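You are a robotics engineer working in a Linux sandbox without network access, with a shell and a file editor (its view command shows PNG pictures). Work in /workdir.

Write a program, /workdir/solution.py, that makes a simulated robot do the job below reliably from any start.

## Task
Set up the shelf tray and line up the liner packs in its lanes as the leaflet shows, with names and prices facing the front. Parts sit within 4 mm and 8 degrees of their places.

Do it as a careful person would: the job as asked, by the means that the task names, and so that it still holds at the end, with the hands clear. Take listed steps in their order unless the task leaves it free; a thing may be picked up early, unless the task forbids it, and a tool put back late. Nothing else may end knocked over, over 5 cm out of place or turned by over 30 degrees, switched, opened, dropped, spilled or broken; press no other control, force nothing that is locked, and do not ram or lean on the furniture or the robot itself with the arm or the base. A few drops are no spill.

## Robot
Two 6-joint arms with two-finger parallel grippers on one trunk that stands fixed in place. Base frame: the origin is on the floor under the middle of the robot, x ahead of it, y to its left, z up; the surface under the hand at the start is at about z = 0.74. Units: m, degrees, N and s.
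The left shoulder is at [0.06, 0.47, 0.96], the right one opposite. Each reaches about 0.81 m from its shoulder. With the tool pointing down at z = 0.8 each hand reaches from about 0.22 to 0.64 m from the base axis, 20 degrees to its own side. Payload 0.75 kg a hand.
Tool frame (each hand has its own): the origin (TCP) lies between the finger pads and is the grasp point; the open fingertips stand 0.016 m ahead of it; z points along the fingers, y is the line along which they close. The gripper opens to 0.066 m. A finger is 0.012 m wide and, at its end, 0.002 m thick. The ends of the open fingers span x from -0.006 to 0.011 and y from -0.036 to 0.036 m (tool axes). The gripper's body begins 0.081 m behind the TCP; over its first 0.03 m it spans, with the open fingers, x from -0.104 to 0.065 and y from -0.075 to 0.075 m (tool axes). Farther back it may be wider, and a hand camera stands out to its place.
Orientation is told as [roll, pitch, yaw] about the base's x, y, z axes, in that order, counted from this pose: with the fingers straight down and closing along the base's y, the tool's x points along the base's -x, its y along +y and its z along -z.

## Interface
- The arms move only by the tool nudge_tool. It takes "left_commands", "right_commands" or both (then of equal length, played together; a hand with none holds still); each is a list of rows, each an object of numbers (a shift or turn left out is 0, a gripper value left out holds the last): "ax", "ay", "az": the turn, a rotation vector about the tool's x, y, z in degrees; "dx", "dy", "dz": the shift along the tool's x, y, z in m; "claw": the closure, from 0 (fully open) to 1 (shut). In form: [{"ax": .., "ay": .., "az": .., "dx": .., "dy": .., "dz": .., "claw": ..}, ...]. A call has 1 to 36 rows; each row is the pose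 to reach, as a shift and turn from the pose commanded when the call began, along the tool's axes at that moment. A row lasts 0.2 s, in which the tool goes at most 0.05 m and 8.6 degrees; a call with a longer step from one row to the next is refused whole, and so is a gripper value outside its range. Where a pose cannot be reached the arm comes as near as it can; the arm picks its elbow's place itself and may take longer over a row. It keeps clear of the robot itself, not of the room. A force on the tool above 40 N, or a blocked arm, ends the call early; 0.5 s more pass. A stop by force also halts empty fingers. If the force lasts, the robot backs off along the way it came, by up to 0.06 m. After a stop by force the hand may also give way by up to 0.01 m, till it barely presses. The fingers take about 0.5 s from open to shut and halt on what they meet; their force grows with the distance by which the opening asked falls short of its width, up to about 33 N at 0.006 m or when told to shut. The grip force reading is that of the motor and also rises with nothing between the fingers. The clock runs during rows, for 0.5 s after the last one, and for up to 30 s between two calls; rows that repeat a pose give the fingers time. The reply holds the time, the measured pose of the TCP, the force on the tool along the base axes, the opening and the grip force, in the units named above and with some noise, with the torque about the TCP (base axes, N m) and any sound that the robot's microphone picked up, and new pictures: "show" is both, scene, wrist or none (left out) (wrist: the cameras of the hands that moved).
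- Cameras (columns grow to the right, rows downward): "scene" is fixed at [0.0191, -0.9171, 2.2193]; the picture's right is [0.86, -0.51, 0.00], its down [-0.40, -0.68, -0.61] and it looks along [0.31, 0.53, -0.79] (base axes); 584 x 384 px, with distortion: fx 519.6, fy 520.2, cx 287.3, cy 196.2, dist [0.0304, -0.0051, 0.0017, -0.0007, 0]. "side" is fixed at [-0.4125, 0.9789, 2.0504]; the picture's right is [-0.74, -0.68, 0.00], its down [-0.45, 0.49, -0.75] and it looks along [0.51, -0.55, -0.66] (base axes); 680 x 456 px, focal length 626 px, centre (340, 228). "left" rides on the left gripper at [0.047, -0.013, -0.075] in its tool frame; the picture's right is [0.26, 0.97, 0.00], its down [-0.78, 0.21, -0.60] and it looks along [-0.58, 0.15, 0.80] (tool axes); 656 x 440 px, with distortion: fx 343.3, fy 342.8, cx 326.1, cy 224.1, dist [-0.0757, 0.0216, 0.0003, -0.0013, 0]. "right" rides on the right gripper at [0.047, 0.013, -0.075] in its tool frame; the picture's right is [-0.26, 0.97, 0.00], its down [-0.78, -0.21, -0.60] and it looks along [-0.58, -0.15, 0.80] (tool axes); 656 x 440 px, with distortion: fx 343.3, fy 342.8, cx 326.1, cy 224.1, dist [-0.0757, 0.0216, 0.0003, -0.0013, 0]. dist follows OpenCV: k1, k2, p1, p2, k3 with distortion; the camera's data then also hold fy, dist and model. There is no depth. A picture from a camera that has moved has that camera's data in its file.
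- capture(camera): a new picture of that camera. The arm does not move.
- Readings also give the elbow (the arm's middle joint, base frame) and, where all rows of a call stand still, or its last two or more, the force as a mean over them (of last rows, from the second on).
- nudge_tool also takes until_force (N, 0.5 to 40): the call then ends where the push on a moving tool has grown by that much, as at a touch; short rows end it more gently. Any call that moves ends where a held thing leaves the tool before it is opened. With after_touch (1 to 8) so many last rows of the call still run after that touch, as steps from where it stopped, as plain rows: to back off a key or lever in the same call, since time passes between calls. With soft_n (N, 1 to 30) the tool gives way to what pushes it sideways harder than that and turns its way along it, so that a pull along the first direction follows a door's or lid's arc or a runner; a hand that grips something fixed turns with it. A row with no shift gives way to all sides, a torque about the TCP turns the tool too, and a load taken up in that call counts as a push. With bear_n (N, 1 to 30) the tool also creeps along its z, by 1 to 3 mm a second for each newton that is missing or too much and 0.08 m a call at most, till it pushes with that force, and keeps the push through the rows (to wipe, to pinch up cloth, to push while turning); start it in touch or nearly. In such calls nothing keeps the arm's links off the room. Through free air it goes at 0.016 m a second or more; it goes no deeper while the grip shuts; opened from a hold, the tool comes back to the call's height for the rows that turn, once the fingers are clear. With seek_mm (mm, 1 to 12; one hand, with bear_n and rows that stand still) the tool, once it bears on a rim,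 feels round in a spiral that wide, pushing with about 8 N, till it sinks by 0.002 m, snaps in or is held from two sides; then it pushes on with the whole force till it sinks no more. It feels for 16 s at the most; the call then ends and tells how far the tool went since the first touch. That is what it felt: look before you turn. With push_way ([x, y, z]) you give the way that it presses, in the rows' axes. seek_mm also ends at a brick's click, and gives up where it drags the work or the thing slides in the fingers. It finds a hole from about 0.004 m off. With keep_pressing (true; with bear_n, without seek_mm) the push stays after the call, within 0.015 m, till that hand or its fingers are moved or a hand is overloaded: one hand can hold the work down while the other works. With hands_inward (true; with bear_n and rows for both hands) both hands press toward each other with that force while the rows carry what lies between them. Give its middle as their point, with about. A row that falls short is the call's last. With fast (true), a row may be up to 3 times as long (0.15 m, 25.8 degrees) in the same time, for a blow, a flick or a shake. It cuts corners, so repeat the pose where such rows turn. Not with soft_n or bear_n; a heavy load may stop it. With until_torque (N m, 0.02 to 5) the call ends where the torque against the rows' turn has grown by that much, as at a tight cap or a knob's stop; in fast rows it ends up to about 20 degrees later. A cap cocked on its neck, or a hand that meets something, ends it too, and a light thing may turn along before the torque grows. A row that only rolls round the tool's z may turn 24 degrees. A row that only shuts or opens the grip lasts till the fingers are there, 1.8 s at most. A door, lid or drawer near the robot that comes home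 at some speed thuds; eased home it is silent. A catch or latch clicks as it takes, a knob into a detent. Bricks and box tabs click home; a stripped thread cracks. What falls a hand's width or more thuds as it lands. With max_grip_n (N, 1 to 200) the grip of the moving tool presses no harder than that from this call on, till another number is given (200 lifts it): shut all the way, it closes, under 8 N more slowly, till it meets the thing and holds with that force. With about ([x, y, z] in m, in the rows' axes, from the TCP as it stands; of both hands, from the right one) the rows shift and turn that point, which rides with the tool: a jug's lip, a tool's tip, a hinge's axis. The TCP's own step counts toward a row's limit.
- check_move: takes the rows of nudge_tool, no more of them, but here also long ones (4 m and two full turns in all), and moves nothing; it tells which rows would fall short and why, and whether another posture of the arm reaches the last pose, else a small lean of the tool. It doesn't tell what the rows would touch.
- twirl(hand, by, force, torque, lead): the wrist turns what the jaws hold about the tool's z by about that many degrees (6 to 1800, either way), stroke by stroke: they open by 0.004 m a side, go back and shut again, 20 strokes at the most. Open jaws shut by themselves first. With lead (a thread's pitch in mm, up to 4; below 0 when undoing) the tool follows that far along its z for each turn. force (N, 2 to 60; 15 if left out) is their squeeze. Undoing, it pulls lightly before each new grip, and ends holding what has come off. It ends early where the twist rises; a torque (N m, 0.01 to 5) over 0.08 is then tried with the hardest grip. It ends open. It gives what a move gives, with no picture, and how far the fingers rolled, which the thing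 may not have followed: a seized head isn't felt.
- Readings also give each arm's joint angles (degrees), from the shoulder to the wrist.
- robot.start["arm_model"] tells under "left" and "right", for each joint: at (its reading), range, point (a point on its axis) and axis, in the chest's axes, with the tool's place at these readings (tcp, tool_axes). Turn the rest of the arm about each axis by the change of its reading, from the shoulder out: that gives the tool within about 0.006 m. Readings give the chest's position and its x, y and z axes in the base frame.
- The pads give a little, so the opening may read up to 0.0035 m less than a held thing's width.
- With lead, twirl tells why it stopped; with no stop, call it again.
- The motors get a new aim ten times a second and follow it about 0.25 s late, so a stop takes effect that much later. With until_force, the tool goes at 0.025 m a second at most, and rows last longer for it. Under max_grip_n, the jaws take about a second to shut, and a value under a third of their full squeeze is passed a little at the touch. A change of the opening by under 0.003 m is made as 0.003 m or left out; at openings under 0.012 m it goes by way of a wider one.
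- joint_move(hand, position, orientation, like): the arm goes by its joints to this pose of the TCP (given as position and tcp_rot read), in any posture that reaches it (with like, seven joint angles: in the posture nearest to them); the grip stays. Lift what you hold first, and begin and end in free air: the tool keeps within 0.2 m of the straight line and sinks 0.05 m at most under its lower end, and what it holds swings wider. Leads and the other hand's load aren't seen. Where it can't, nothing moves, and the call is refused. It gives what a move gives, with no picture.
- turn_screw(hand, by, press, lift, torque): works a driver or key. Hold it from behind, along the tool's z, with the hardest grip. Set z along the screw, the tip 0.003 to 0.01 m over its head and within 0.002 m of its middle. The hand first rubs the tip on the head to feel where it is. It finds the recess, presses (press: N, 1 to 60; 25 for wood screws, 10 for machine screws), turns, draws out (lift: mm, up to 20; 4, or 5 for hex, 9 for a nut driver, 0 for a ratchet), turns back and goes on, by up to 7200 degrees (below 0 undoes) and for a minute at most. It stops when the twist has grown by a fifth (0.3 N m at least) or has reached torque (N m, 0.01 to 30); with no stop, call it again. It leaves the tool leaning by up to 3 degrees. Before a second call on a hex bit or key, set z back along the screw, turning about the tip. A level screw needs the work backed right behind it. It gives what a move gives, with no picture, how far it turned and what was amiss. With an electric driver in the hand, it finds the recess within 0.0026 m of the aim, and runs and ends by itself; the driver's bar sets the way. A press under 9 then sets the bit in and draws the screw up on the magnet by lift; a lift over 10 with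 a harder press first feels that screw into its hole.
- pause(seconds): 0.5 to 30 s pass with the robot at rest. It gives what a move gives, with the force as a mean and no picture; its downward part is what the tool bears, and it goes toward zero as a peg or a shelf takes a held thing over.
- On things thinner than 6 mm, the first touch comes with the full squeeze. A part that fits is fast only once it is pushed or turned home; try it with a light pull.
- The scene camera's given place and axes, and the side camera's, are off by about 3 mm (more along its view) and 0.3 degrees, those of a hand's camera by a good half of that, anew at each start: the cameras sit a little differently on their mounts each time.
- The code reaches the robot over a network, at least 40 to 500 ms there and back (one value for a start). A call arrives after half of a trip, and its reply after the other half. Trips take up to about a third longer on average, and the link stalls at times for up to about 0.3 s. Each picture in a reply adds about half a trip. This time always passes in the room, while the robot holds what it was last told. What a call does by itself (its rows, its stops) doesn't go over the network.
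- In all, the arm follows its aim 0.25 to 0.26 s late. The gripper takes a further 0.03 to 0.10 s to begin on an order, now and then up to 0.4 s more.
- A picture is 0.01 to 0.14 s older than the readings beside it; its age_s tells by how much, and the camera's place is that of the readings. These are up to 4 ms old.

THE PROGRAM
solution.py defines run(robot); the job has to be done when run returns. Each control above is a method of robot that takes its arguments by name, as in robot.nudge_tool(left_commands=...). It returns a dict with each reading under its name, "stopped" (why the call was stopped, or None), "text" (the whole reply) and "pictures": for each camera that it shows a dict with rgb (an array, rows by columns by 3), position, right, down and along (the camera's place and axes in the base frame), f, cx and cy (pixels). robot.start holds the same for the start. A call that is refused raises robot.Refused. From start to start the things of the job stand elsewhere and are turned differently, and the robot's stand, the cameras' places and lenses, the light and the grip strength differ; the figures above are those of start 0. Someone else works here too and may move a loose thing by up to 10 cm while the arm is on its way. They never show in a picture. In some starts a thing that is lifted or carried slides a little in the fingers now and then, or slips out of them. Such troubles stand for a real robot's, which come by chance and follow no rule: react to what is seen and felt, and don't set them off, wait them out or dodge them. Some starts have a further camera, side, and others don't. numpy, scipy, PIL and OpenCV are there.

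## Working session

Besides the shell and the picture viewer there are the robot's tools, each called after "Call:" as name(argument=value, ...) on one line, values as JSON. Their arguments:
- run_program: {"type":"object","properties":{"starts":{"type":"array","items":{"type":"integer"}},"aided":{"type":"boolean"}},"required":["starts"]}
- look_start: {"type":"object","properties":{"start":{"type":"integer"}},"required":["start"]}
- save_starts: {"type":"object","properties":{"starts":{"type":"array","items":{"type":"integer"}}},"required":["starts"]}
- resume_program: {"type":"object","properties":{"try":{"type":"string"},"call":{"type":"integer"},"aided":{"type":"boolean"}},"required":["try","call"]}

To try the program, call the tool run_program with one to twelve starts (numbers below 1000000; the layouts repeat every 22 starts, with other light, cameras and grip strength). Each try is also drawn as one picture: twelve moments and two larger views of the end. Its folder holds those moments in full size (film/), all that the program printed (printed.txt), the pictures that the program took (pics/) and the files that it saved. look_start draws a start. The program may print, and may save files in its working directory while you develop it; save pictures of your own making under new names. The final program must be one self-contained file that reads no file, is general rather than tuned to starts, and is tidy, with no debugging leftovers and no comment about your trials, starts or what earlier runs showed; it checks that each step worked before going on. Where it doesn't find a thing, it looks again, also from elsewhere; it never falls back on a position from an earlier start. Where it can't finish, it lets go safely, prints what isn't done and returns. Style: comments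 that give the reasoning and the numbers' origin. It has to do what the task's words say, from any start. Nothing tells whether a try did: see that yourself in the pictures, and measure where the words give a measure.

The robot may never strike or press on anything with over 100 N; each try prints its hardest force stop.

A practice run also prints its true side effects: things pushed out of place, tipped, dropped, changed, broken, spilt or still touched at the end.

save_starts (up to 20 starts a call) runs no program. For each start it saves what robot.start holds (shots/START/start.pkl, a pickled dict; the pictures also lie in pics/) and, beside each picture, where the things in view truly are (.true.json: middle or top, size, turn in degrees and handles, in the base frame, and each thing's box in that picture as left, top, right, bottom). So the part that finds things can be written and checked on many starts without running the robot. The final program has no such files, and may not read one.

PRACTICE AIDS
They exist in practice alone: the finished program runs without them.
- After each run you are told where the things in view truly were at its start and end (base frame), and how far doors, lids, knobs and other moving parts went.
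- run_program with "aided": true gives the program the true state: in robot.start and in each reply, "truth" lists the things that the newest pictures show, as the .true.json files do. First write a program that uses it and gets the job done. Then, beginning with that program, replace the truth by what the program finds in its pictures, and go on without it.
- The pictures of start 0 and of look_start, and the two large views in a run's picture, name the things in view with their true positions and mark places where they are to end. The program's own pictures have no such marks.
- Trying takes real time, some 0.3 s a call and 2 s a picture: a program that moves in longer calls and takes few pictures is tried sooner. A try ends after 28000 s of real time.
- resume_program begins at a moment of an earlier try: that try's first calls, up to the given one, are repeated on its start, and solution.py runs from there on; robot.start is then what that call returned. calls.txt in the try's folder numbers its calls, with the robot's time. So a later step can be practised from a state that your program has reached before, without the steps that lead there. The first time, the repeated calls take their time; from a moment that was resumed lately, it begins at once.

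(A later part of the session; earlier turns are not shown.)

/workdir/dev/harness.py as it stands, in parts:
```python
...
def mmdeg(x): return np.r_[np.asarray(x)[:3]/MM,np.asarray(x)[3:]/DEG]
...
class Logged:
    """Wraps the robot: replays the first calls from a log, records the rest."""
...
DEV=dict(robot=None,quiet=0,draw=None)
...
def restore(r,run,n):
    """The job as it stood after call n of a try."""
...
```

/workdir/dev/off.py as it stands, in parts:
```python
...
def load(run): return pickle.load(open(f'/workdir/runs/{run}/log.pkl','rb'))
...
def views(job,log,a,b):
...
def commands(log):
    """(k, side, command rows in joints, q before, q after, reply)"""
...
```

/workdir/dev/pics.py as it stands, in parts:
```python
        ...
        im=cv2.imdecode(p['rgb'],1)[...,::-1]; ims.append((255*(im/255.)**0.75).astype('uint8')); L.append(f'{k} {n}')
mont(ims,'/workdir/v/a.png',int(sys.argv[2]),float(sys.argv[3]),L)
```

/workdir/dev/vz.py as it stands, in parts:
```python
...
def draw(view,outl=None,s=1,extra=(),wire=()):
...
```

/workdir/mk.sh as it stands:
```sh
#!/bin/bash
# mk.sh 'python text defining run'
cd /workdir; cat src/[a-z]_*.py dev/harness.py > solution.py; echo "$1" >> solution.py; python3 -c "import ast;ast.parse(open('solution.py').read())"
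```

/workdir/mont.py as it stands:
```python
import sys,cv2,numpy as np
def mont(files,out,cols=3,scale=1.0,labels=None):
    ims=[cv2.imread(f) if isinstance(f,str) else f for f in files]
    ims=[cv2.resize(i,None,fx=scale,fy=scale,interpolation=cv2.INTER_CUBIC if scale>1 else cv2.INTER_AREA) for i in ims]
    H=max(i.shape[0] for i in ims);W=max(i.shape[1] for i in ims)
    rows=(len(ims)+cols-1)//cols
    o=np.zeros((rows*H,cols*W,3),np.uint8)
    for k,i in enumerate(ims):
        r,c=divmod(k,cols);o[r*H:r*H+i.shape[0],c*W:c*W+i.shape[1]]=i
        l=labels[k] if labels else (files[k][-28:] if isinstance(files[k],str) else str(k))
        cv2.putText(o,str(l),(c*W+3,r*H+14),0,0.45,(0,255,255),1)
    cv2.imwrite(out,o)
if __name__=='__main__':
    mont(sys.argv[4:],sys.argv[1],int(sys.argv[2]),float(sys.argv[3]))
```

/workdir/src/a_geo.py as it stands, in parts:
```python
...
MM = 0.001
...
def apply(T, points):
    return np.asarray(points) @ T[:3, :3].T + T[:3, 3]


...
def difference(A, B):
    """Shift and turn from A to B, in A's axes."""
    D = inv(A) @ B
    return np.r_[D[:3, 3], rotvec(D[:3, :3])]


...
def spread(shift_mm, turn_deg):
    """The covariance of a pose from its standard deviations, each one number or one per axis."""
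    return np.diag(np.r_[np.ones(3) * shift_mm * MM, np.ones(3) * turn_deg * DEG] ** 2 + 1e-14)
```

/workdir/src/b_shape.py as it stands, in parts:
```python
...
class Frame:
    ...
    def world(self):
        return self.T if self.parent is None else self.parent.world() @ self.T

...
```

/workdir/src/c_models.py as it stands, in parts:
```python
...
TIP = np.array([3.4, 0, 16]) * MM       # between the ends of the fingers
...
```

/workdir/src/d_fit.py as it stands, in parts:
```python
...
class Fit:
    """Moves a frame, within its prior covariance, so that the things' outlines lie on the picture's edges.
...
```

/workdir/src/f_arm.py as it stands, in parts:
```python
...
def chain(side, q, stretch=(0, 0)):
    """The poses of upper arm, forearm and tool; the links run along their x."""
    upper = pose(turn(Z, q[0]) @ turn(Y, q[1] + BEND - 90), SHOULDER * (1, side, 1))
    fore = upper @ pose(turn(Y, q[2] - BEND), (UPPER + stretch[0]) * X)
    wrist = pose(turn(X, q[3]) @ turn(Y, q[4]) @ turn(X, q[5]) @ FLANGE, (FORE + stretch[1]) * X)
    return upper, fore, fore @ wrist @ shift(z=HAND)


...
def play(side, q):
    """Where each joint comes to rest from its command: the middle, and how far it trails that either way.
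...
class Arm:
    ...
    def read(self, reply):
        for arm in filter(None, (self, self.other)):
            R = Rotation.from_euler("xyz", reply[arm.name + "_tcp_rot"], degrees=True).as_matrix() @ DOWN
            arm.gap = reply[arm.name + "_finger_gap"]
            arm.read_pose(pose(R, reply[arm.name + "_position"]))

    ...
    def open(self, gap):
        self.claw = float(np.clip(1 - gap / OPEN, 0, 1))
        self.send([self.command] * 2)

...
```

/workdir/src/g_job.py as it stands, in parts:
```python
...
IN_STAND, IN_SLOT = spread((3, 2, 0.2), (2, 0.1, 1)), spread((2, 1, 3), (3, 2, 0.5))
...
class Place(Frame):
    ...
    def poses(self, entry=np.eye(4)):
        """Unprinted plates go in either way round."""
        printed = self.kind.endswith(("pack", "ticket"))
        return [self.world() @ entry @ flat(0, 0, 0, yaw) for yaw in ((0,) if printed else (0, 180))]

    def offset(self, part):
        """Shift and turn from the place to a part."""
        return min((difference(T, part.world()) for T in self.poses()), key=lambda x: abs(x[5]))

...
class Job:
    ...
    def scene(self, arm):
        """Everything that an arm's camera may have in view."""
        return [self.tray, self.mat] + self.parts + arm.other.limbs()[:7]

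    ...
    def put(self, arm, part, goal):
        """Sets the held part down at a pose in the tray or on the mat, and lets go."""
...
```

```bash
cd /workdir && cut -c1-230 runs/020_start11/printed.txt | grep -v BAD | head -120
```

```text
[3] tray at [550.2 -45.7] 0.3955586305159354
[21] calibrated left [ 0.3 -0.1  0.   0.6  1.5 -3.1] [2.  0.3 2.6] mount [ 1.1  0.2 -4.2  0.   0.1  0.1]
[42] calibrated right [ 0.3 -0.3 -0.1  0.8 -0.7  2.6] [ 0.1 -2.1  0.3] mount [ 0.6  0.8  0.7  0.  -0.   0.1]
[71] survey -> 19 missing []
  !! call 85: right hand out of reach, approached as far as the arm can: row 8 (row 8: the arm would meet the robot's body; short by 0.004 m and 0.0 degrees)
[90] tray off goal by [ 0.7 -0.5 -0.  -0.   0.  -0. ]
[90] grasp R back plate[591,-359,748,1] tip [-76.8   0.   46. ] tilt 24 lean -0 cam 0.4
[101]  put at [137.9   0.    5.5] tip [-76.9  -0.   47.9] tilt 24 lean -0 cam 0.4
[116]   released back plate[567,-46,754,90] true-est [-0.8 -4.  -0.1] yaw 90.0 tilt 3
[116] DONE back plate [-0.  -0.2  1.2  2.2 -0.3  0. ]  t 358.0
[116] grasp R divider[590,-207,748,0] tip [-36.8   0.   22. ] tilt 30 lean -0 cam 0.5
[128]  put at [ 7.9 88.4  5.5] tip [-37.2  -0.   22.7] tilt 30 lean -0 cam 0.5
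[152]   released divider[435,42,752,0] true-est [ 1.9 -0.1  1.7] yaw -90.0 tilt 4
[152] DONE divider [-2.4  0.4 -1.2 -2.7  0.   0. ] TRUE [-1.   4.6  0.5] yaw -90.0 tilt 4 t 449.9
[152] grasp R divider[590,-257,748,0] tip [-36.8   0.   22. ] tilt 0 lean 0 cam 0.0
[164]  put at [7.9 0.  5.5] tip [-37.   -0.   21.5] tilt -0 lean 0 cam 0.0
[175]   released divider[437,-48,755,0] true-est [ 0.4 -3.6 -0.6] yaw -90.0 tilt 0
[175] DONE divider [-0.6 -0.5  1.2 -3.  -0.1 -0.1] TRUE [-1.   0.   0.5] yaw -90.0 tilt 0 t 512.2
[175] grasp R divider[590,-307,748,0] tip [ 0.  0. 22.] tilt 0 lean 0 cam 0.0
[186]  put at [  7.9 -88.4   5.5] tip [-0.5 -0.  20.5] tilt -0 lean 0 cam 0.0
[209]   released divider[437,-135,754,0] true-est [-0.3 -3.9 -0.5] yaw -90.0 tilt 5
[209] DONE divider [-0.6 -0.4  1.2  2.2  0.  -0.1] TRUE [-1.  -1.6  0.5] yaw -90.0 tilt 5 t 586.7
[209] grasp L plain pack[551,224,748,-89] tip [ 0.  0. 39.] tilt 30 lean -0 cam 0.5
[220]  put at [85.  44.2  5.5] tip [-0.8  0.  38.7] tilt 30 lean 0 cam 0.5
[234]   released plain pack[517,-4,754,-90] true-est [-0.4 -2.6  0.9] yaw -90.0 tilt 0
[234] grasp L plain pack[517,-4,754,-90] tip [ 0.  0. 50.] tilt 42 lean -0 cam 0.7
[252]   released plain pack[524,-3,753,-89] true-est [ 0.3 -2.3  1.3] yaw -89.0 tilt 0
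[252] grasp L plain pack[524,-3,753,-89] tip [ 0.  0. 50.] tilt 42 lean -0 cam 0.7
[267]   released plain pack[526,-3,753,-89] true-est [ 0.1 -3.2  1.9] yaw -89.0 tilt 0
[267] DONE plain pack [ 0.5 -0.4 -1.  -0.1  0.   0.4]  t 699.5
[267] grasp L plain pack[445,223,749,-93] tip [ 0.  0. 39.] tilt 24 lean -0 cam 0.4
  !! call 277 stopped: stopped in row 9 (left hand): the held thing left the tool; the commanded pose is now the measured one
[277] FORGET plain pack[448,221,836,-93] held
[277] grasp L plain pack[551,224,748,-90] tip [ 0.  0. 39.] tilt 24 lean -0 cam 0.4
[281]    measure l False plain pack[551,224,748,-90]  true-est [-35.8   5.4  -4.5] yaw -81.0 tilt 85
[283]    measure l False plain pack[551,224,748,-90]  true-est [-35.8   5.4  -4.5] yaw -81.0 tilt 85
[285]    measure l False plain pack[551,224,748,-90]  true-est [-35.8   5.4  -4.5] yaw -81.0 tilt 85
[287]    measure l False plain pack[551,224,748,-90]  true-est [-35.8   5.4  -4.5] yaw -81.0 tilt 85
[287] FORGET plain pack[551,224,748,-90] 
[287]   picked False gap 65.5
[287] grasp L plain pack[445,223,748,-93] tip [ 0.  0. 39.] tilt 24 lean -0 cam 0.4
[289]    measure l False plain pack[445,223,748,-93]  true-est [69.7  6.3 -4.5] yaw -81.0 tilt 85
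[291]    measure l False plain pack[445,223,748,-93]  true-est [69.7  6.3 -4.5] yaw -81.0 tilt 85
[293]    measure l False plain pack[445,223,748,-93]  true-est [69.7  6.3 -4.5] yaw -81.0 tilt 85
[295]    measure l False plain pack[445,223,748,-93]  true-est [69.7  6.3 -4.5] yaw -81.0 tilt 85
[295] FORGET plain pack[445,223,748,-93] 
[295]   picked False gap 65.5
[295] grasp L plain pack[551,224,748,-89] tip [ 0.  0. 39.] tilt 24 lean -0 cam 0.4
[297]    measure l False plain pack[551,224,748,-89]  true-est [-36.    5.   -4.5] yaw -81.0 tilt 85
[299]    measure l False plain pack[551,224,748,-89]  true-est [-36.    5.   -4.5] yaw -81.0 tilt 85
[301]    measure l False plain pack[551,224,748,-89]  true-est [-36.    5.   -4.5] yaw -81.0 tilt 85
[303]    measure l False plain pack[551,224,748,-89]  true-est [-36.    5.   -4.5] yaw -81.0 tilt 85
[303] FORGET plain pack[551,224,748,-89] 
[303]   picked False gap 65.5
[303] grasp L plain pack[446,223,748,-93] tip [ 0.  0. 39.] tilt 24 lean -0 cam 0.4
[305]    measure l False plain pack[446,223,748,-93]  true-est [69.5  6.  -4.5] yaw -81.0 tilt 85
[307]    measure l False plain pack[446,223,748,-93]  true-est [69.5  6.  -4.5] yaw -81.0 tilt 85
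[309]    measure l False plain pack[446,223,748,-93]  true-est [69.5  6.  -4.5] yaw -81.0 tilt 85
[311]    measure l False plain pack[446,223,748,-93]  true-est [69.5  6.  -4.5] yaw -81.0 tilt 85
[311] FORGET plain pack[446,223,748,-93] 
[311]   picked False gap 65.5
[313] survey -> 16 missing []
[313] grasp L plain pack[510,232,748,-82] tip [ 0.  0. 39.] tilt 24 lean -0 cam 0.4
[323]  put at [25.8 44.2  5.5] tip [ 0.8  0.  41.3] tilt 24 lean 0 cam 0.4
[337]   released plain pack[453,-1,755,-89] true-est [ 1.4 -2.6 -5.3] yaw -90.0 tilt 85
[337] grasp L plain pack[453,-1,755,-89] tip [ 0.  0. 50.] tilt 24 lean -0 cam 0.4
[347]   picked False gap 66.0
[347] grasp R plain pack[453,-1,753,-91] tip [ 0.  0. 50.] tilt -24 lean 0 cam 0.4
[351]    measure r False plain pack[453,0,753,-91]  true-est [-40.2  -4.6  -4. ] yaw -91.0 tilt 85
[353]    measure r False plain pack[453,-1,753,-91]  true-est [-40.2  -3.6  -4. ] yaw -91.0 tilt 85
[355]    measure r False plain pack[453,-1,753,-91]  true-est [-40.2  -3.6  -4. ] yaw -91.0 tilt 85
[357]    measure r False plain pack[453,-1,753,-91]  true-est [-39.9  -3.8  -4. ] yaw -91.0 tilt 85
[357] FORGET plain pack[453,-1,753,-91] 
[357]   picked False gap 66.0
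[360] survey -> 16 missing []
[360] grasp R plain pack[410,-3,752,-91] tip [ 0.  0. 39.] tilt -18 lean 0 cam 0.3
[372]  put at [25.8 44.2  5.5] tip [ 0.2  0.  40.3] tilt -18 lean -0 cam 0.3
[386]   released plain pack[452,-4,754,-90] true-est [ 2.1 -2.8 -4.2] yaw -90.0 tilt 85
[386] grasp R plain pack[452,-4,754,-90] tip [ 0.  0. 50.] tilt -24 lean 0 cam 0.4
[397]   picked False gap 65.5
[397] grasp R plain pack[453,-5,754,-89] tip [ 0.  0. 50.] tilt -24 lean 0 cam 0.4
[399]    measure r False plain pack[453,-5,754,-89]  true-est [-19.6  -2.1  -4. ] yaw -93.0 tilt 85
[401]    measure r False plain pack[453,-5,753,-89]  true-est [-19.6  -2.   -4. ] yaw -93.0 tilt 85
[403]    measure r False plain pack[453,-5,753,-89]  true-est [-19.7  -2.4  -4. ] yaw -93.0 tilt 85
[405]    measure r False plain pack[452,-4,753,-89]  true-est [-19.   -2.6  -4. ] yaw -93.0 tilt 85
[405] FORGET plain pack[452,-4,753,-89] 
[405]   picked False gap 65.5
[408] survey -> 16 missing []
[408] grasp L plain pack[429,-5,752,-92] tip [ 0.  0. 39.] tilt 18 lean -0 cam 0.3
[420]  put at [25.8 44.2  5.5] tip [ 0.2  0.  42. ] tilt 18 lean 0 cam 0.3
[431]   released plain pack[454,-2,755,-89] true-est [ 1.7 -1.1 -5.5] yaw -90.0 tilt 85
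Not finished: the plain pack doesn't come to sit in its place.
[431] FREE HANDS after None
Not in place: plain pack, plain pack, plain pack, rose pack, rose pack, rose pack, rose pack, fence, plain ticket, rose ticket.
calls 432 time 1090.1 cpu 63
```

```bash
cd /workdir && cut -c1-230 runs/020_start11/printed.txt | awk -F'[][]' '$2>=116 && $2<=210' ; ls runs/020_start11/fits | awk -F_ '$1>=128 && $1<=209' | tr '\n' ' '; python3 - <<'E'
import pickle,numpy as np
np.set_printoptions(precision=1,suppress=True,linewidth=200)
log=pickle.load(open('runs/020_start11/log.pkl','rb'))
for k in range(126,153):
    n,kw,r=log[k]
    d=[t for t in r.get('truth',[]) if 'divider' in t['name'] and t['centre'][1]>-0.1] if r.get('pictures') else []
    print(k,n,[a for a in kw][:1],kw.get('camera',''),len(kw.get('right_commands',[])),np.array(r.get('right_position',[0]))*1000,r.get('right_force'),r.get('right_finger_gap'),[(np.array(t['centre'])*1000,t['yaw'],t['tilt']) for t in d])
E
```

```text
[116]   released back plate[567,-46,754,90] true-est [-0.8 -4.  -0.1] yaw 90.0 tilt 3
[116] DONE back plate [-0.  -0.2  1.2  2.2 -0.3  0. ]  t 358.0
[116] grasp R divider[590,-207,748,0] tip [-36.8   0.   22. ] tilt 30 lean -0 cam 0.5
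[128]  put at [ 7.9 88.4  5.5] tip [-37.2  -0.   22.7] tilt 30 lean -0 cam 0.5
[152]   released divider[435,42,752,0] true-est [ 1.9 -0.1  1.7] yaw -90.0 tilt 4
[152] DONE divider [-2.4  0.4 -1.2 -2.7  0.   0. ] TRUE [-1.   4.6  0.5] yaw -90.0 tilt 4 t 449.9
[152] grasp R divider[590,-257,748,0] tip [-36.8   0.   22. ] tilt 0 lean 0 cam 0.0
[164]  put at [7.9 0.  5.5] tip [-37.   -0.   21.5] tilt -0 lean 0 cam 0.0
[175]   released divider[437,-48,755,0] true-est [ 0.4 -3.6 -0.6] yaw -90.0 tilt 0
[175] DONE divider [-0.6 -0.5  1.2 -3.  -0.1 -0.1] TRUE [-1.   0.   0.5] yaw -90.0 tilt 0 t 512.2
[175] grasp R divider[590,-307,748,0] tip [ 0.  0. 22.] tilt 0 lean 0 cam 0.0
[186]  put at [  7.9 -88.4   5.5] tip [-0.5 -0.  20.5] tilt -0 lean 0 cam 0.0
[209]   released divider[437,-135,754,0] true-est [-0.3 -3.9 -0.5] yaw -90.0 tilt 5
[209] DONE divider [-0.6 -0.4  1.2  2.2  0.  -0.1] TRUE [-1.  -1.6  0.5] yaw -90.0 tilt 5 t 586.7
[209] grasp L plain pack[551,224,748,-89] tip [ 0.  0. 39.] tilt 30 lean -0 cam 0.5
0132_080_tray.jpg 0132_081_divider.jpg 0142_082_tray.jpg 0142_083_divider.jpg 0152_084_tray.jpg 0152_085_divider.jpg 0156_086_divider.jpg 0168_087_tray.jpg 0168_088_divider.jpg 0175_089_tray.jpg 0175_090_divider.jpg 0179_091_divider.jpg 0190_092_tray.jpg 0190_093_divider.jpg 0200_094_tray.jpg 0200_095_divider.jpg 0209_096_tray.jpg 0209_097_divider.jpg 126 nudge_tool ['right_commands']  4 [ 541.5 -210.   782.6] [3.3, 0.9, -0.2] 0.0019 []
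127 nudge_tool ['right_commands']  8 [ 541.8 -209.1  804.2] [-1.4, -1.9, -2.0] 0.0019 []
128 nudge_tool ['right_commands']  9 [ 541.9 -208.4  871. ] [-1.6, -0.3, -2.6] 0.0019 []
129 nudge_tool ['right_commands']  16 [390.4  38.8 876. ] [-9.4, -20.3, -2.8] 0.0019 []
130 nudge_tool ['right_commands']  8 [391.8  37.3 822.1] [-1.5, -4.7, -2.6] 0.0019 []
131 nudge_tool ['left_commands']  0 [391.6  37.9 823.8] [-0.9, -2.5, -1.9] 0.0019 []
132 capture ['camera'] left 0 [0] None None [(array([438.,  39., 811.]), -90.0, 0)]
133 nudge_tool ['right_commands']  7 [392.8  37.8 804.7] [5.8, 12.9, -2.1] 0.0019 []
134 nudge_tool ['right_commands']  5 [392.2  36.3 804.3] [-6.6, -14.3, -2.2] 0.0019 []
135 nudge_tool ['right_commands']  5 [392.3  36.6 804.7] [-1.1, -2.9, -1.7] 0.0019 []
136 nudge_tool ['right_commands']  5 [392.4  37.4 805. ] [4.2, 7.9, -3.0] 0.0019 []
137 nudge_tool ['right_commands']  5 [391.9  38.  804.5] [-1.4, -2.4, -2.9] 0.0019 []
138 nudge_tool ['right_commands']  9 [393.   40.2 798.8] [-9.0, -18.8, 2.4] 0.0019 []
139 nudge_tool ['right_commands']  5 [392.5  38.4 810.4] [-0.1, 1.7, -2.2] 0.0019 []
140 nudge_tool ['right_commands']  5 [392.1  37.5 824.6] [-1.9, -3.7, -0.9] 0.0019 []
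141 nudge_tool ['left_commands']  0 [392.1  37.7 824.8] [-0.8, 0.6, -1.9] 0.0019 []
142 capture ['camera'] left 0 [0] None None [(array([439.,  39., 811.]), -90.0, 3)]
143 nudge_tool ['right_commands']  7 [391.9  36.9 804.1] [-3.3, -9.6, -2.1] 0.0019 []
144 nudge_tool ['right_commands']  5 [392.1  37.3 804.4] [-3.1, -9.0, -3.0] 0.0019 []
145 nudge_tool ['right_commands']  5 [392.1  38.5 805. ] [3.4, 7.5, -1.6] 0.0019 []
146 nudge_tool ['right_commands']  5 [392.2  38.6 805.1] [1.3, 4.0, -2.6] 0.0019 []
147 nudge_tool ['right_commands']  5 [392.2  38.6 805.3] [2.7, 3.3, -2.8] 0.0019 []
148 nudge_tool ['right_commands']  9 [390.2  41.2 790.1] [-2.4, -4.8, -1.7] 0.0019 []
149 nudge_tool ['right_commands']  2 [390.3  40.5 790.3] [-5.2, -11.2, 0.6] 0.0128 []
150 nudge_tool ['right_commands']  9 [391.5  41.4 816.8] [-1.7, -3.3, -1.0] 0.0128 []
151 nudge_tool ['right_commands']  9 [392.2  42.1 878. ] [9.7, 20.4, -0.1] 0.0128 []
152 capture ['camera'] left 0 [0] None None [(array([437.,  43., 775.]), -90.0, 4)]
```

```bash
cd /workdir && ./mk.sh '' && cat dev/vz.py && cat > dev/t50.py <<'E'
exec(open('/workdir/dev/off.py').read())
np.set_printoptions(precision=2)
import sys
run=sys.argv[1];a,b=int(sys.argv[2]),int(sys.argv[3])
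log=load(run)
for k,s,C,q0,q1,r in commands(log):
    if a<=k<=b and s==int(sys.argv[4]):
        m,t=play(s,q1)
        T=chain(s,q1)[2]
        print(k,'q0',q0,'q1',q1,'tip',apply(T,TIP)/MM)
        print('      cmd(end of path)',C[-2],' q1-cmd',q1-C[-2],' expected mid',m,'trail',t)
E
python3 dev/t50.py 020_start11 133 150 -1
```

```text
import sys,pickle,time,glob,json,os
sys.path[:0]=['/workdir','/workdir/dev']
from mont import mont
for _f in sorted(glob.glob('/workdir/src/[a-z]_*.py')): exec(compile(open(_f).read(),_f,'exec'),globals())
np.set_printoptions(precision=2,suppress=True,linewidth=220)
def draw(view,outl=None,s=1,extra=(),wire=()):
    im=cv2.resize((255*(np.clip(view.rgb[...,::-1],0,255)/255.)**0.7).astype('uint8'),None,fx=s,fy=s,interpolation=cv2.INTER_CUBIC)
    im[cv2.resize((~view.free).astype('uint8'),None,fx=s,fy=s,interpolation=cv2.INTER_NEAREST)>0,0]=120
    for o in (outl if isinstance(outl,list) else [outl]):
      if o is not None and len(o.thing):
        m=o.misfit() if hasattr(o,'edge') else None
        for i,p in enumerate(view.project(o.points())):
            c=(0,255,255) if m is None else ((0,255,0) if abs(m[i])<1.2 and o.clarity[i]>0.3 else (0,0,255))
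            cv2.circle(im,tuple(np.round((p*s+(s-1)/2)*16).astype(int)),14,c,-1,cv2.LINE_AA,4)
    for P in list(extra)+[apply(t.world(),t.shape.samples) for t in wire]:
        for p in view.project(P):
            if abs(p).max()<2000: cv2.circle(im,tuple(np.round((p*s+(s-1)/2)*16).astype(int)),14,(0,255,255),-1,cv2.LINE_AA,4)
    return im
def mmdeg(x): return np.r_[np.asarray(x)[:3]/MM,np.asarray(x)[3:]/DEG]
133 q0 [  65.85   53.12   55.73  -32.38   62.41 -103.91] q1 [  65.47   53.46   58.98  -33.18   57.28 -100.86] tip [403.95  38.21 792.74]
      cmd(end of path) [  65.28   53.46   58.92  -33.28   57.23 -101.02]  q1-cmd [0.19 0.01 0.06 0.1  0.05 0.16]  expected mid [ 0.    1.65  0.45  0.21 -0.02  0.  ] trail [0.16 1.34 0.43 0.17 0.28 0.18]
134 q0 [  65.47   53.46   58.98  -33.18   57.28 -100.86] q1 [  65.47   53.44   59.03  -33.05   57.68 -101.09] tip [403.31  36.61 792.3 ]
      cmd(end of path) [  65.48   52.18   58.94  -33.15   57.42 -101.38]  q1-cmd [-0.    1.26  0.09  0.1   0.26  0.29]  expected mid [ 0.    1.65  0.45  0.21 -0.03  0.  ] trail [0.16 1.34 0.43 0.17 0.28 0.18]
135 q0 [  65.47   53.44   59.03  -33.05   57.68 -101.09] q1 [  65.48   53.35   59.17  -33.15   57.48 -101.09] tip [403.43  36.95 792.72]
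      cmd(end of path) [  65.48   52.16   58.41  -33.13   57.22 -101.41]  q1-cmd [ 0.    1.19  0.76 -0.02  0.26  0.32]  expected mid [ 0.    1.65  0.45  0.21 -0.02  0.  ] trail [0.16 1.34 0.43 0.17 0.28 0.18]
136 q0 [  65.48   53.35   59.17  -33.15   57.48 -101.09] q1 [  65.49   53.43   58.95  -33.08   57.5  -101.19] tip [403.53  37.78 793.02]
      cmd(end of path) [  65.27   52.07   58.54  -33.09   57.18 -101.44]  q1-cmd [0.22 1.36 0.4  0.01 0.32 0.25]  expected mid [ 0.    1.65  0.45  0.21 -0.02  0.  ] trail [0.16 1.34 0.43 0.17 0.28 0.18]
137 q0 [  65.49   53.43   58.95  -33.08   57.5  -101.19] q1 [  65.49   53.39   59.09  -32.94   57.19 -101.12] tip [403.    38.45 792.5 ]
      cmd(end of path) [  65.26   52.15   58.95  -33.06   57.14 -101.14]  q1-cmd [0.23 1.24 0.15 0.12 0.05 0.02]  expected mid [ 0.    1.65  0.45  0.21 -0.02  0.  ] trail [0.16 1.34 0.43 0.17 0.28 0.18]
138 q0 [  65.49   53.39   59.09  -32.94   57.19 -101.12] q1 [  65.51   53.98   59.28  -33.67   55.82 -100.44] tip [404.2   40.84 786.9 ]
      cmd(end of path) [ 65.24  55.29  59.09 -33.96  55.47 -99.79]  q1-cmd [ 0.27 -1.31  0.18  0.29  0.35 -0.64]  expected mid [ 0.    1.66  0.45  0.21 -0.02  0.  ] trail [0.16 1.34 0.43 0.17 0.28 0.18]
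139 q0 [  65.51   53.98   59.28  -33.67   55.82 -100.44] q1 [  65.46   52.72   59.28  -32.93   57.25 -101.2 ] tip [403.64  38.92 798.44]
      cmd(end of path) [  65.25   50.55   57.95  -32.94   57.77 -101.67]  q1-cmd [ 0.21  2.17  1.33  0.01 -0.53  0.46]  expected mid [ 0.    1.65  0.45  0.21 -0.02  0.  ] trail [0.16 1.34 0.43 0.17 0.28 0.18]
140 q0 [  65.46   52.72   59.28  -32.93   57.25 -101.2 ] q1 [  65.5    51.5    58.75  -32.33   59.15 -102.46] tip [403.23  37.92 812.62]
      cmd(end of path) [  65.45   49.24   57.55  -32.34   59.28 -102.78]  q1-cmd [ 0.04  2.26  1.2   0.01 -0.13  0.32]  expected mid [ 0.    1.65  0.45  0.22 -0.01  0.  ] trail [0.16 1.34 0.43 0.17 0.28 0.18]
143 q0 [  65.5    51.53   58.66  -32.31   59.21 -102.5 ] q1 [ 65.75  53.06  60.26 -34.56  56.44 -99.46] tip [403.23  37.34 792.31]
      cmd(end of path) [ 65.94  53.18  59.96 -35.02  56.31 -99.18]  q1-cmd [-0.19 -0.12  0.3   0.45  0.13 -0.28]  expected mid [ 0.    1.65  0.45  0.22 -0.03  0.  ] trail [0.16 1.34 0.43 0.17 0.28 0.18]
144 q0 [ 65.75  53.06  60.26 -34.56  56.44 -99.46] q1 [ 65.78  53.16  60.03 -34.65  56.6  -99.19] tip [403.45  37.71 792.63]
      cmd(end of path) [ 65.74  53.19  58.97 -34.81  56.55 -99.44]  q1-cmd [ 0.04 -0.03  1.06  0.16  0.05  0.26]  expected mid [ 0.    1.65  0.45  0.22 -0.03  0.  ] trail [0.16 1.34 0.43 0.17 0.28 0.18]
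145 q0 [ 65.78  53.16  60.03 -34.65  56.6  -99.19] q1 [ 65.81  53.09  60.08 -34.7   56.26 -99.23] tip [403.47  39.02 793.25]
      cmd(end of path) [ 65.78  51.93  59.38 -34.9   56.29 -99.62]  q1-cmd [ 0.03  1.15  0.71  0.2  -0.03  0.39]  expected mid [ 0.    1.65  0.45  0.22 -0.02  0.  ] trail [0.16 1.34 0.43 0.17 0.28 0.18]
146 q0 [ 65.81  53.09  60.08 -34.7   56.26 -99.23] q1 [ 65.8   53.11  60.02 -34.68  56.29 -99.27] tip [403.57  39.12 793.35]
      cmd(end of path) [ 65.8   51.86  59.44 -34.95  56.38 -99.64]  q1-cmd [-0.    1.24  0.59  0.27 -0.08  0.38]  expected mid [ 0.    1.65  0.45  0.22 -0.02  0.  ] trail [0.16 1.34 0.43 0.17 0.28 0.18]
147 q0 [ 65.8   53.11  60.02 -34.68  56.29 -99.27] q1 [ 65.8   53.09  60.02 -34.67  56.31 -99.28] tip [403.57  39.12 793.55]
      cmd(end of path) [ 65.8   51.88  59.37 -34.93  56.41 -99.27]  q1-cmd [ 0.    1.21  0.65  0.26 -0.1  -0.01]  expected mid [ 0.    1.65  0.45  0.22 -0.02  0.  ] trail [0.16 1.34 0.43 0.17 0.28 0.18]
148 q0 [ 65.8   53.09  60.02 -34.67  56.31 -99.28] q1 [ 66.08  54.49  60.5  -35.7   54.23 -97.66] tip [401.62  41.91 778.42]
      cmd(end of path) [ 65.8   55.06  60.05 -35.81  54.68 -97.82]  q1-cmd [ 0.28 -0.57  0.45  0.11 -0.45  0.16]  expected mid [ 0.    1.65  0.45  0.21 -0.03  0.  ] trail [0.16 1.34 0.43 0.17 0.28 0.18]
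149 q0 [ 66.08  54.49  60.5  -35.7   54.23 -97.66] q1 [ 66.08  54.5   60.42 -35.71  54.52 -97.77] tip [401.73  41.14 778.61]
      cmd(end of path) [ 65.8   53.79  59.57 -35.69  54.86 -98.07]  q1-cmd [ 0.28  0.72  0.86 -0.02 -0.33  0.3 ]  expected mid [ 0.    1.65  0.45  0.22 -0.03  0.  ] trail [0.16 1.34 0.43 0.17 0.28 0.18]
150 q0 [ 66.08  54.5   60.42 -35.71  54.52 -97.77] q1 [ 66.08  52.13  59.79 -34.89  56.9  -99.25] tip [402.99  42.03 805.18]
      cmd(end of path) [ 66.07  49.66  59.02 -34.81  56.98 -99.82]  q1-cmd [ 0.01  2.47  0.77 -0.08 -0.08  0.57]  expected mid [ 0.    1.65  0.45  0.22 -0.02  0.  ] trail [0.16 1.34 0.43 0.17 0.28 0.18]
```

```bash
cd /workdir && cat >> dev/off.py <<'E'
def at(run,n,state=None):
    """job restored from a checkpoint, arms at their readings of call n; returns job, log"""
    r=Logged(None,run,0); DEV['robot']=r; DEV['quiet']=10**6
    job=restore(r,run,state or n); log=load(run)
    return job,log
def view_at(job,log,n):
    k=max(k for k in range(n) if 'left_position' in log[k][2]); job.arms[0].read(log[k][2])
    return next(views(job,log,n,n+1))[1:]
E
cat > dev/t51.py <<'E'
exec(open('/workdir/dev/off.py').read())
ims=[]
for run,n,i in [('020_start11',152,1),('020_start11',175,2),('020_start11',209,3),('020_start11',116,0)]:
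    job,log=at(run,n); arm,view=view_at(job,log,n); pl=job.places[i]; p=pl.part
    T0=min(pl.poses(),key=lambda T:abs(difference(T,p.world())[5]))
    for prior in (IN_SLOT,spread((2,3,0.5),(4,0.2,0.7)),spread((2,3,3),(4,2,0.7))):
        p.put(T0,job.tray)
        f=Fit(view,[p],job.scene(arm),p,prior)
        print(n,f.good,round(f.share,2),f.count,mmdeg(pl.offset(p)),'sd',mmdeg(np.sqrt(np.diag(f.covariance))))
    ims.append(draw(view,f.outline))
mont(ims,'/workdir/v/a.png',2,1.2)
E
python3 dev/t51.py
```

```text
152 True 0.97 63 [-2.4  0.4 -1.2 -2.7  0.   0. ] sd [0.6 0.9 1.5 1.8 0.6 0.4]
152 True 0.92 104 [-1.8  4.9 -0.1  2.4 -0.   0. ] sd [0.4 0.4 0.5 0.5 0.2 0.2]
152 True 0.94 67 [-1.9  1.6 -0.1 -2.1 -0.1  0.2] sd [0.6 2.1 1.7 3.  0.7 0.5]
175 True 1.0 109 [-0.6 -0.5  1.2 -3.  -0.1 -0.1] sd [0.4 0.7 0.8 0.6 0.5 0.4]
175 True 1.0 106 [-0.7 -1.6  0.1 -2.8 -0.  -0.1] sd [0.5 0.5 0.5 0.5 0.2 0.2]
175 True 0.99 106 [-0.6 -1.   0.8 -3.  -0.2  0. ] sd [0.4 0.9 1.  0.6 0.6 0.6]
209 True 1.0 93 [-0.6 -0.4  1.2  2.2  0.  -0.1] sd [0.7 0.8 1.  0.6 0.4 0.3]
209 True 0.99 90 [ 0.  -1.3  0.1  2.5 -0.  -0. ] sd [0.5 0.5 0.5 0.6 0.2 0.2]
209 True 1.0 90 [-0.3 -0.7  0.9  2.3 -0.2  0. ] sd [1.1 1.3 1.6 0.7 0.5 0.4]
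116 True 1.0 62 [-0.  -0.2  1.2  2.2 -0.3  0. ] sd [0.7 0.9 1.8 1.4 0.6 0.4]
116 True 1.0 63 [-0.5 -0.8  0.1  2.4 -0.  -0.2] sd [0.5 2.  0.5 1.7 0.2 0.3]
116 True 1.0 63 [-0.2 -0.7  1.   1.8 -0.2 -0. ] sd [0.8 2.1 1.9 2.1 0.7 0.5]
```

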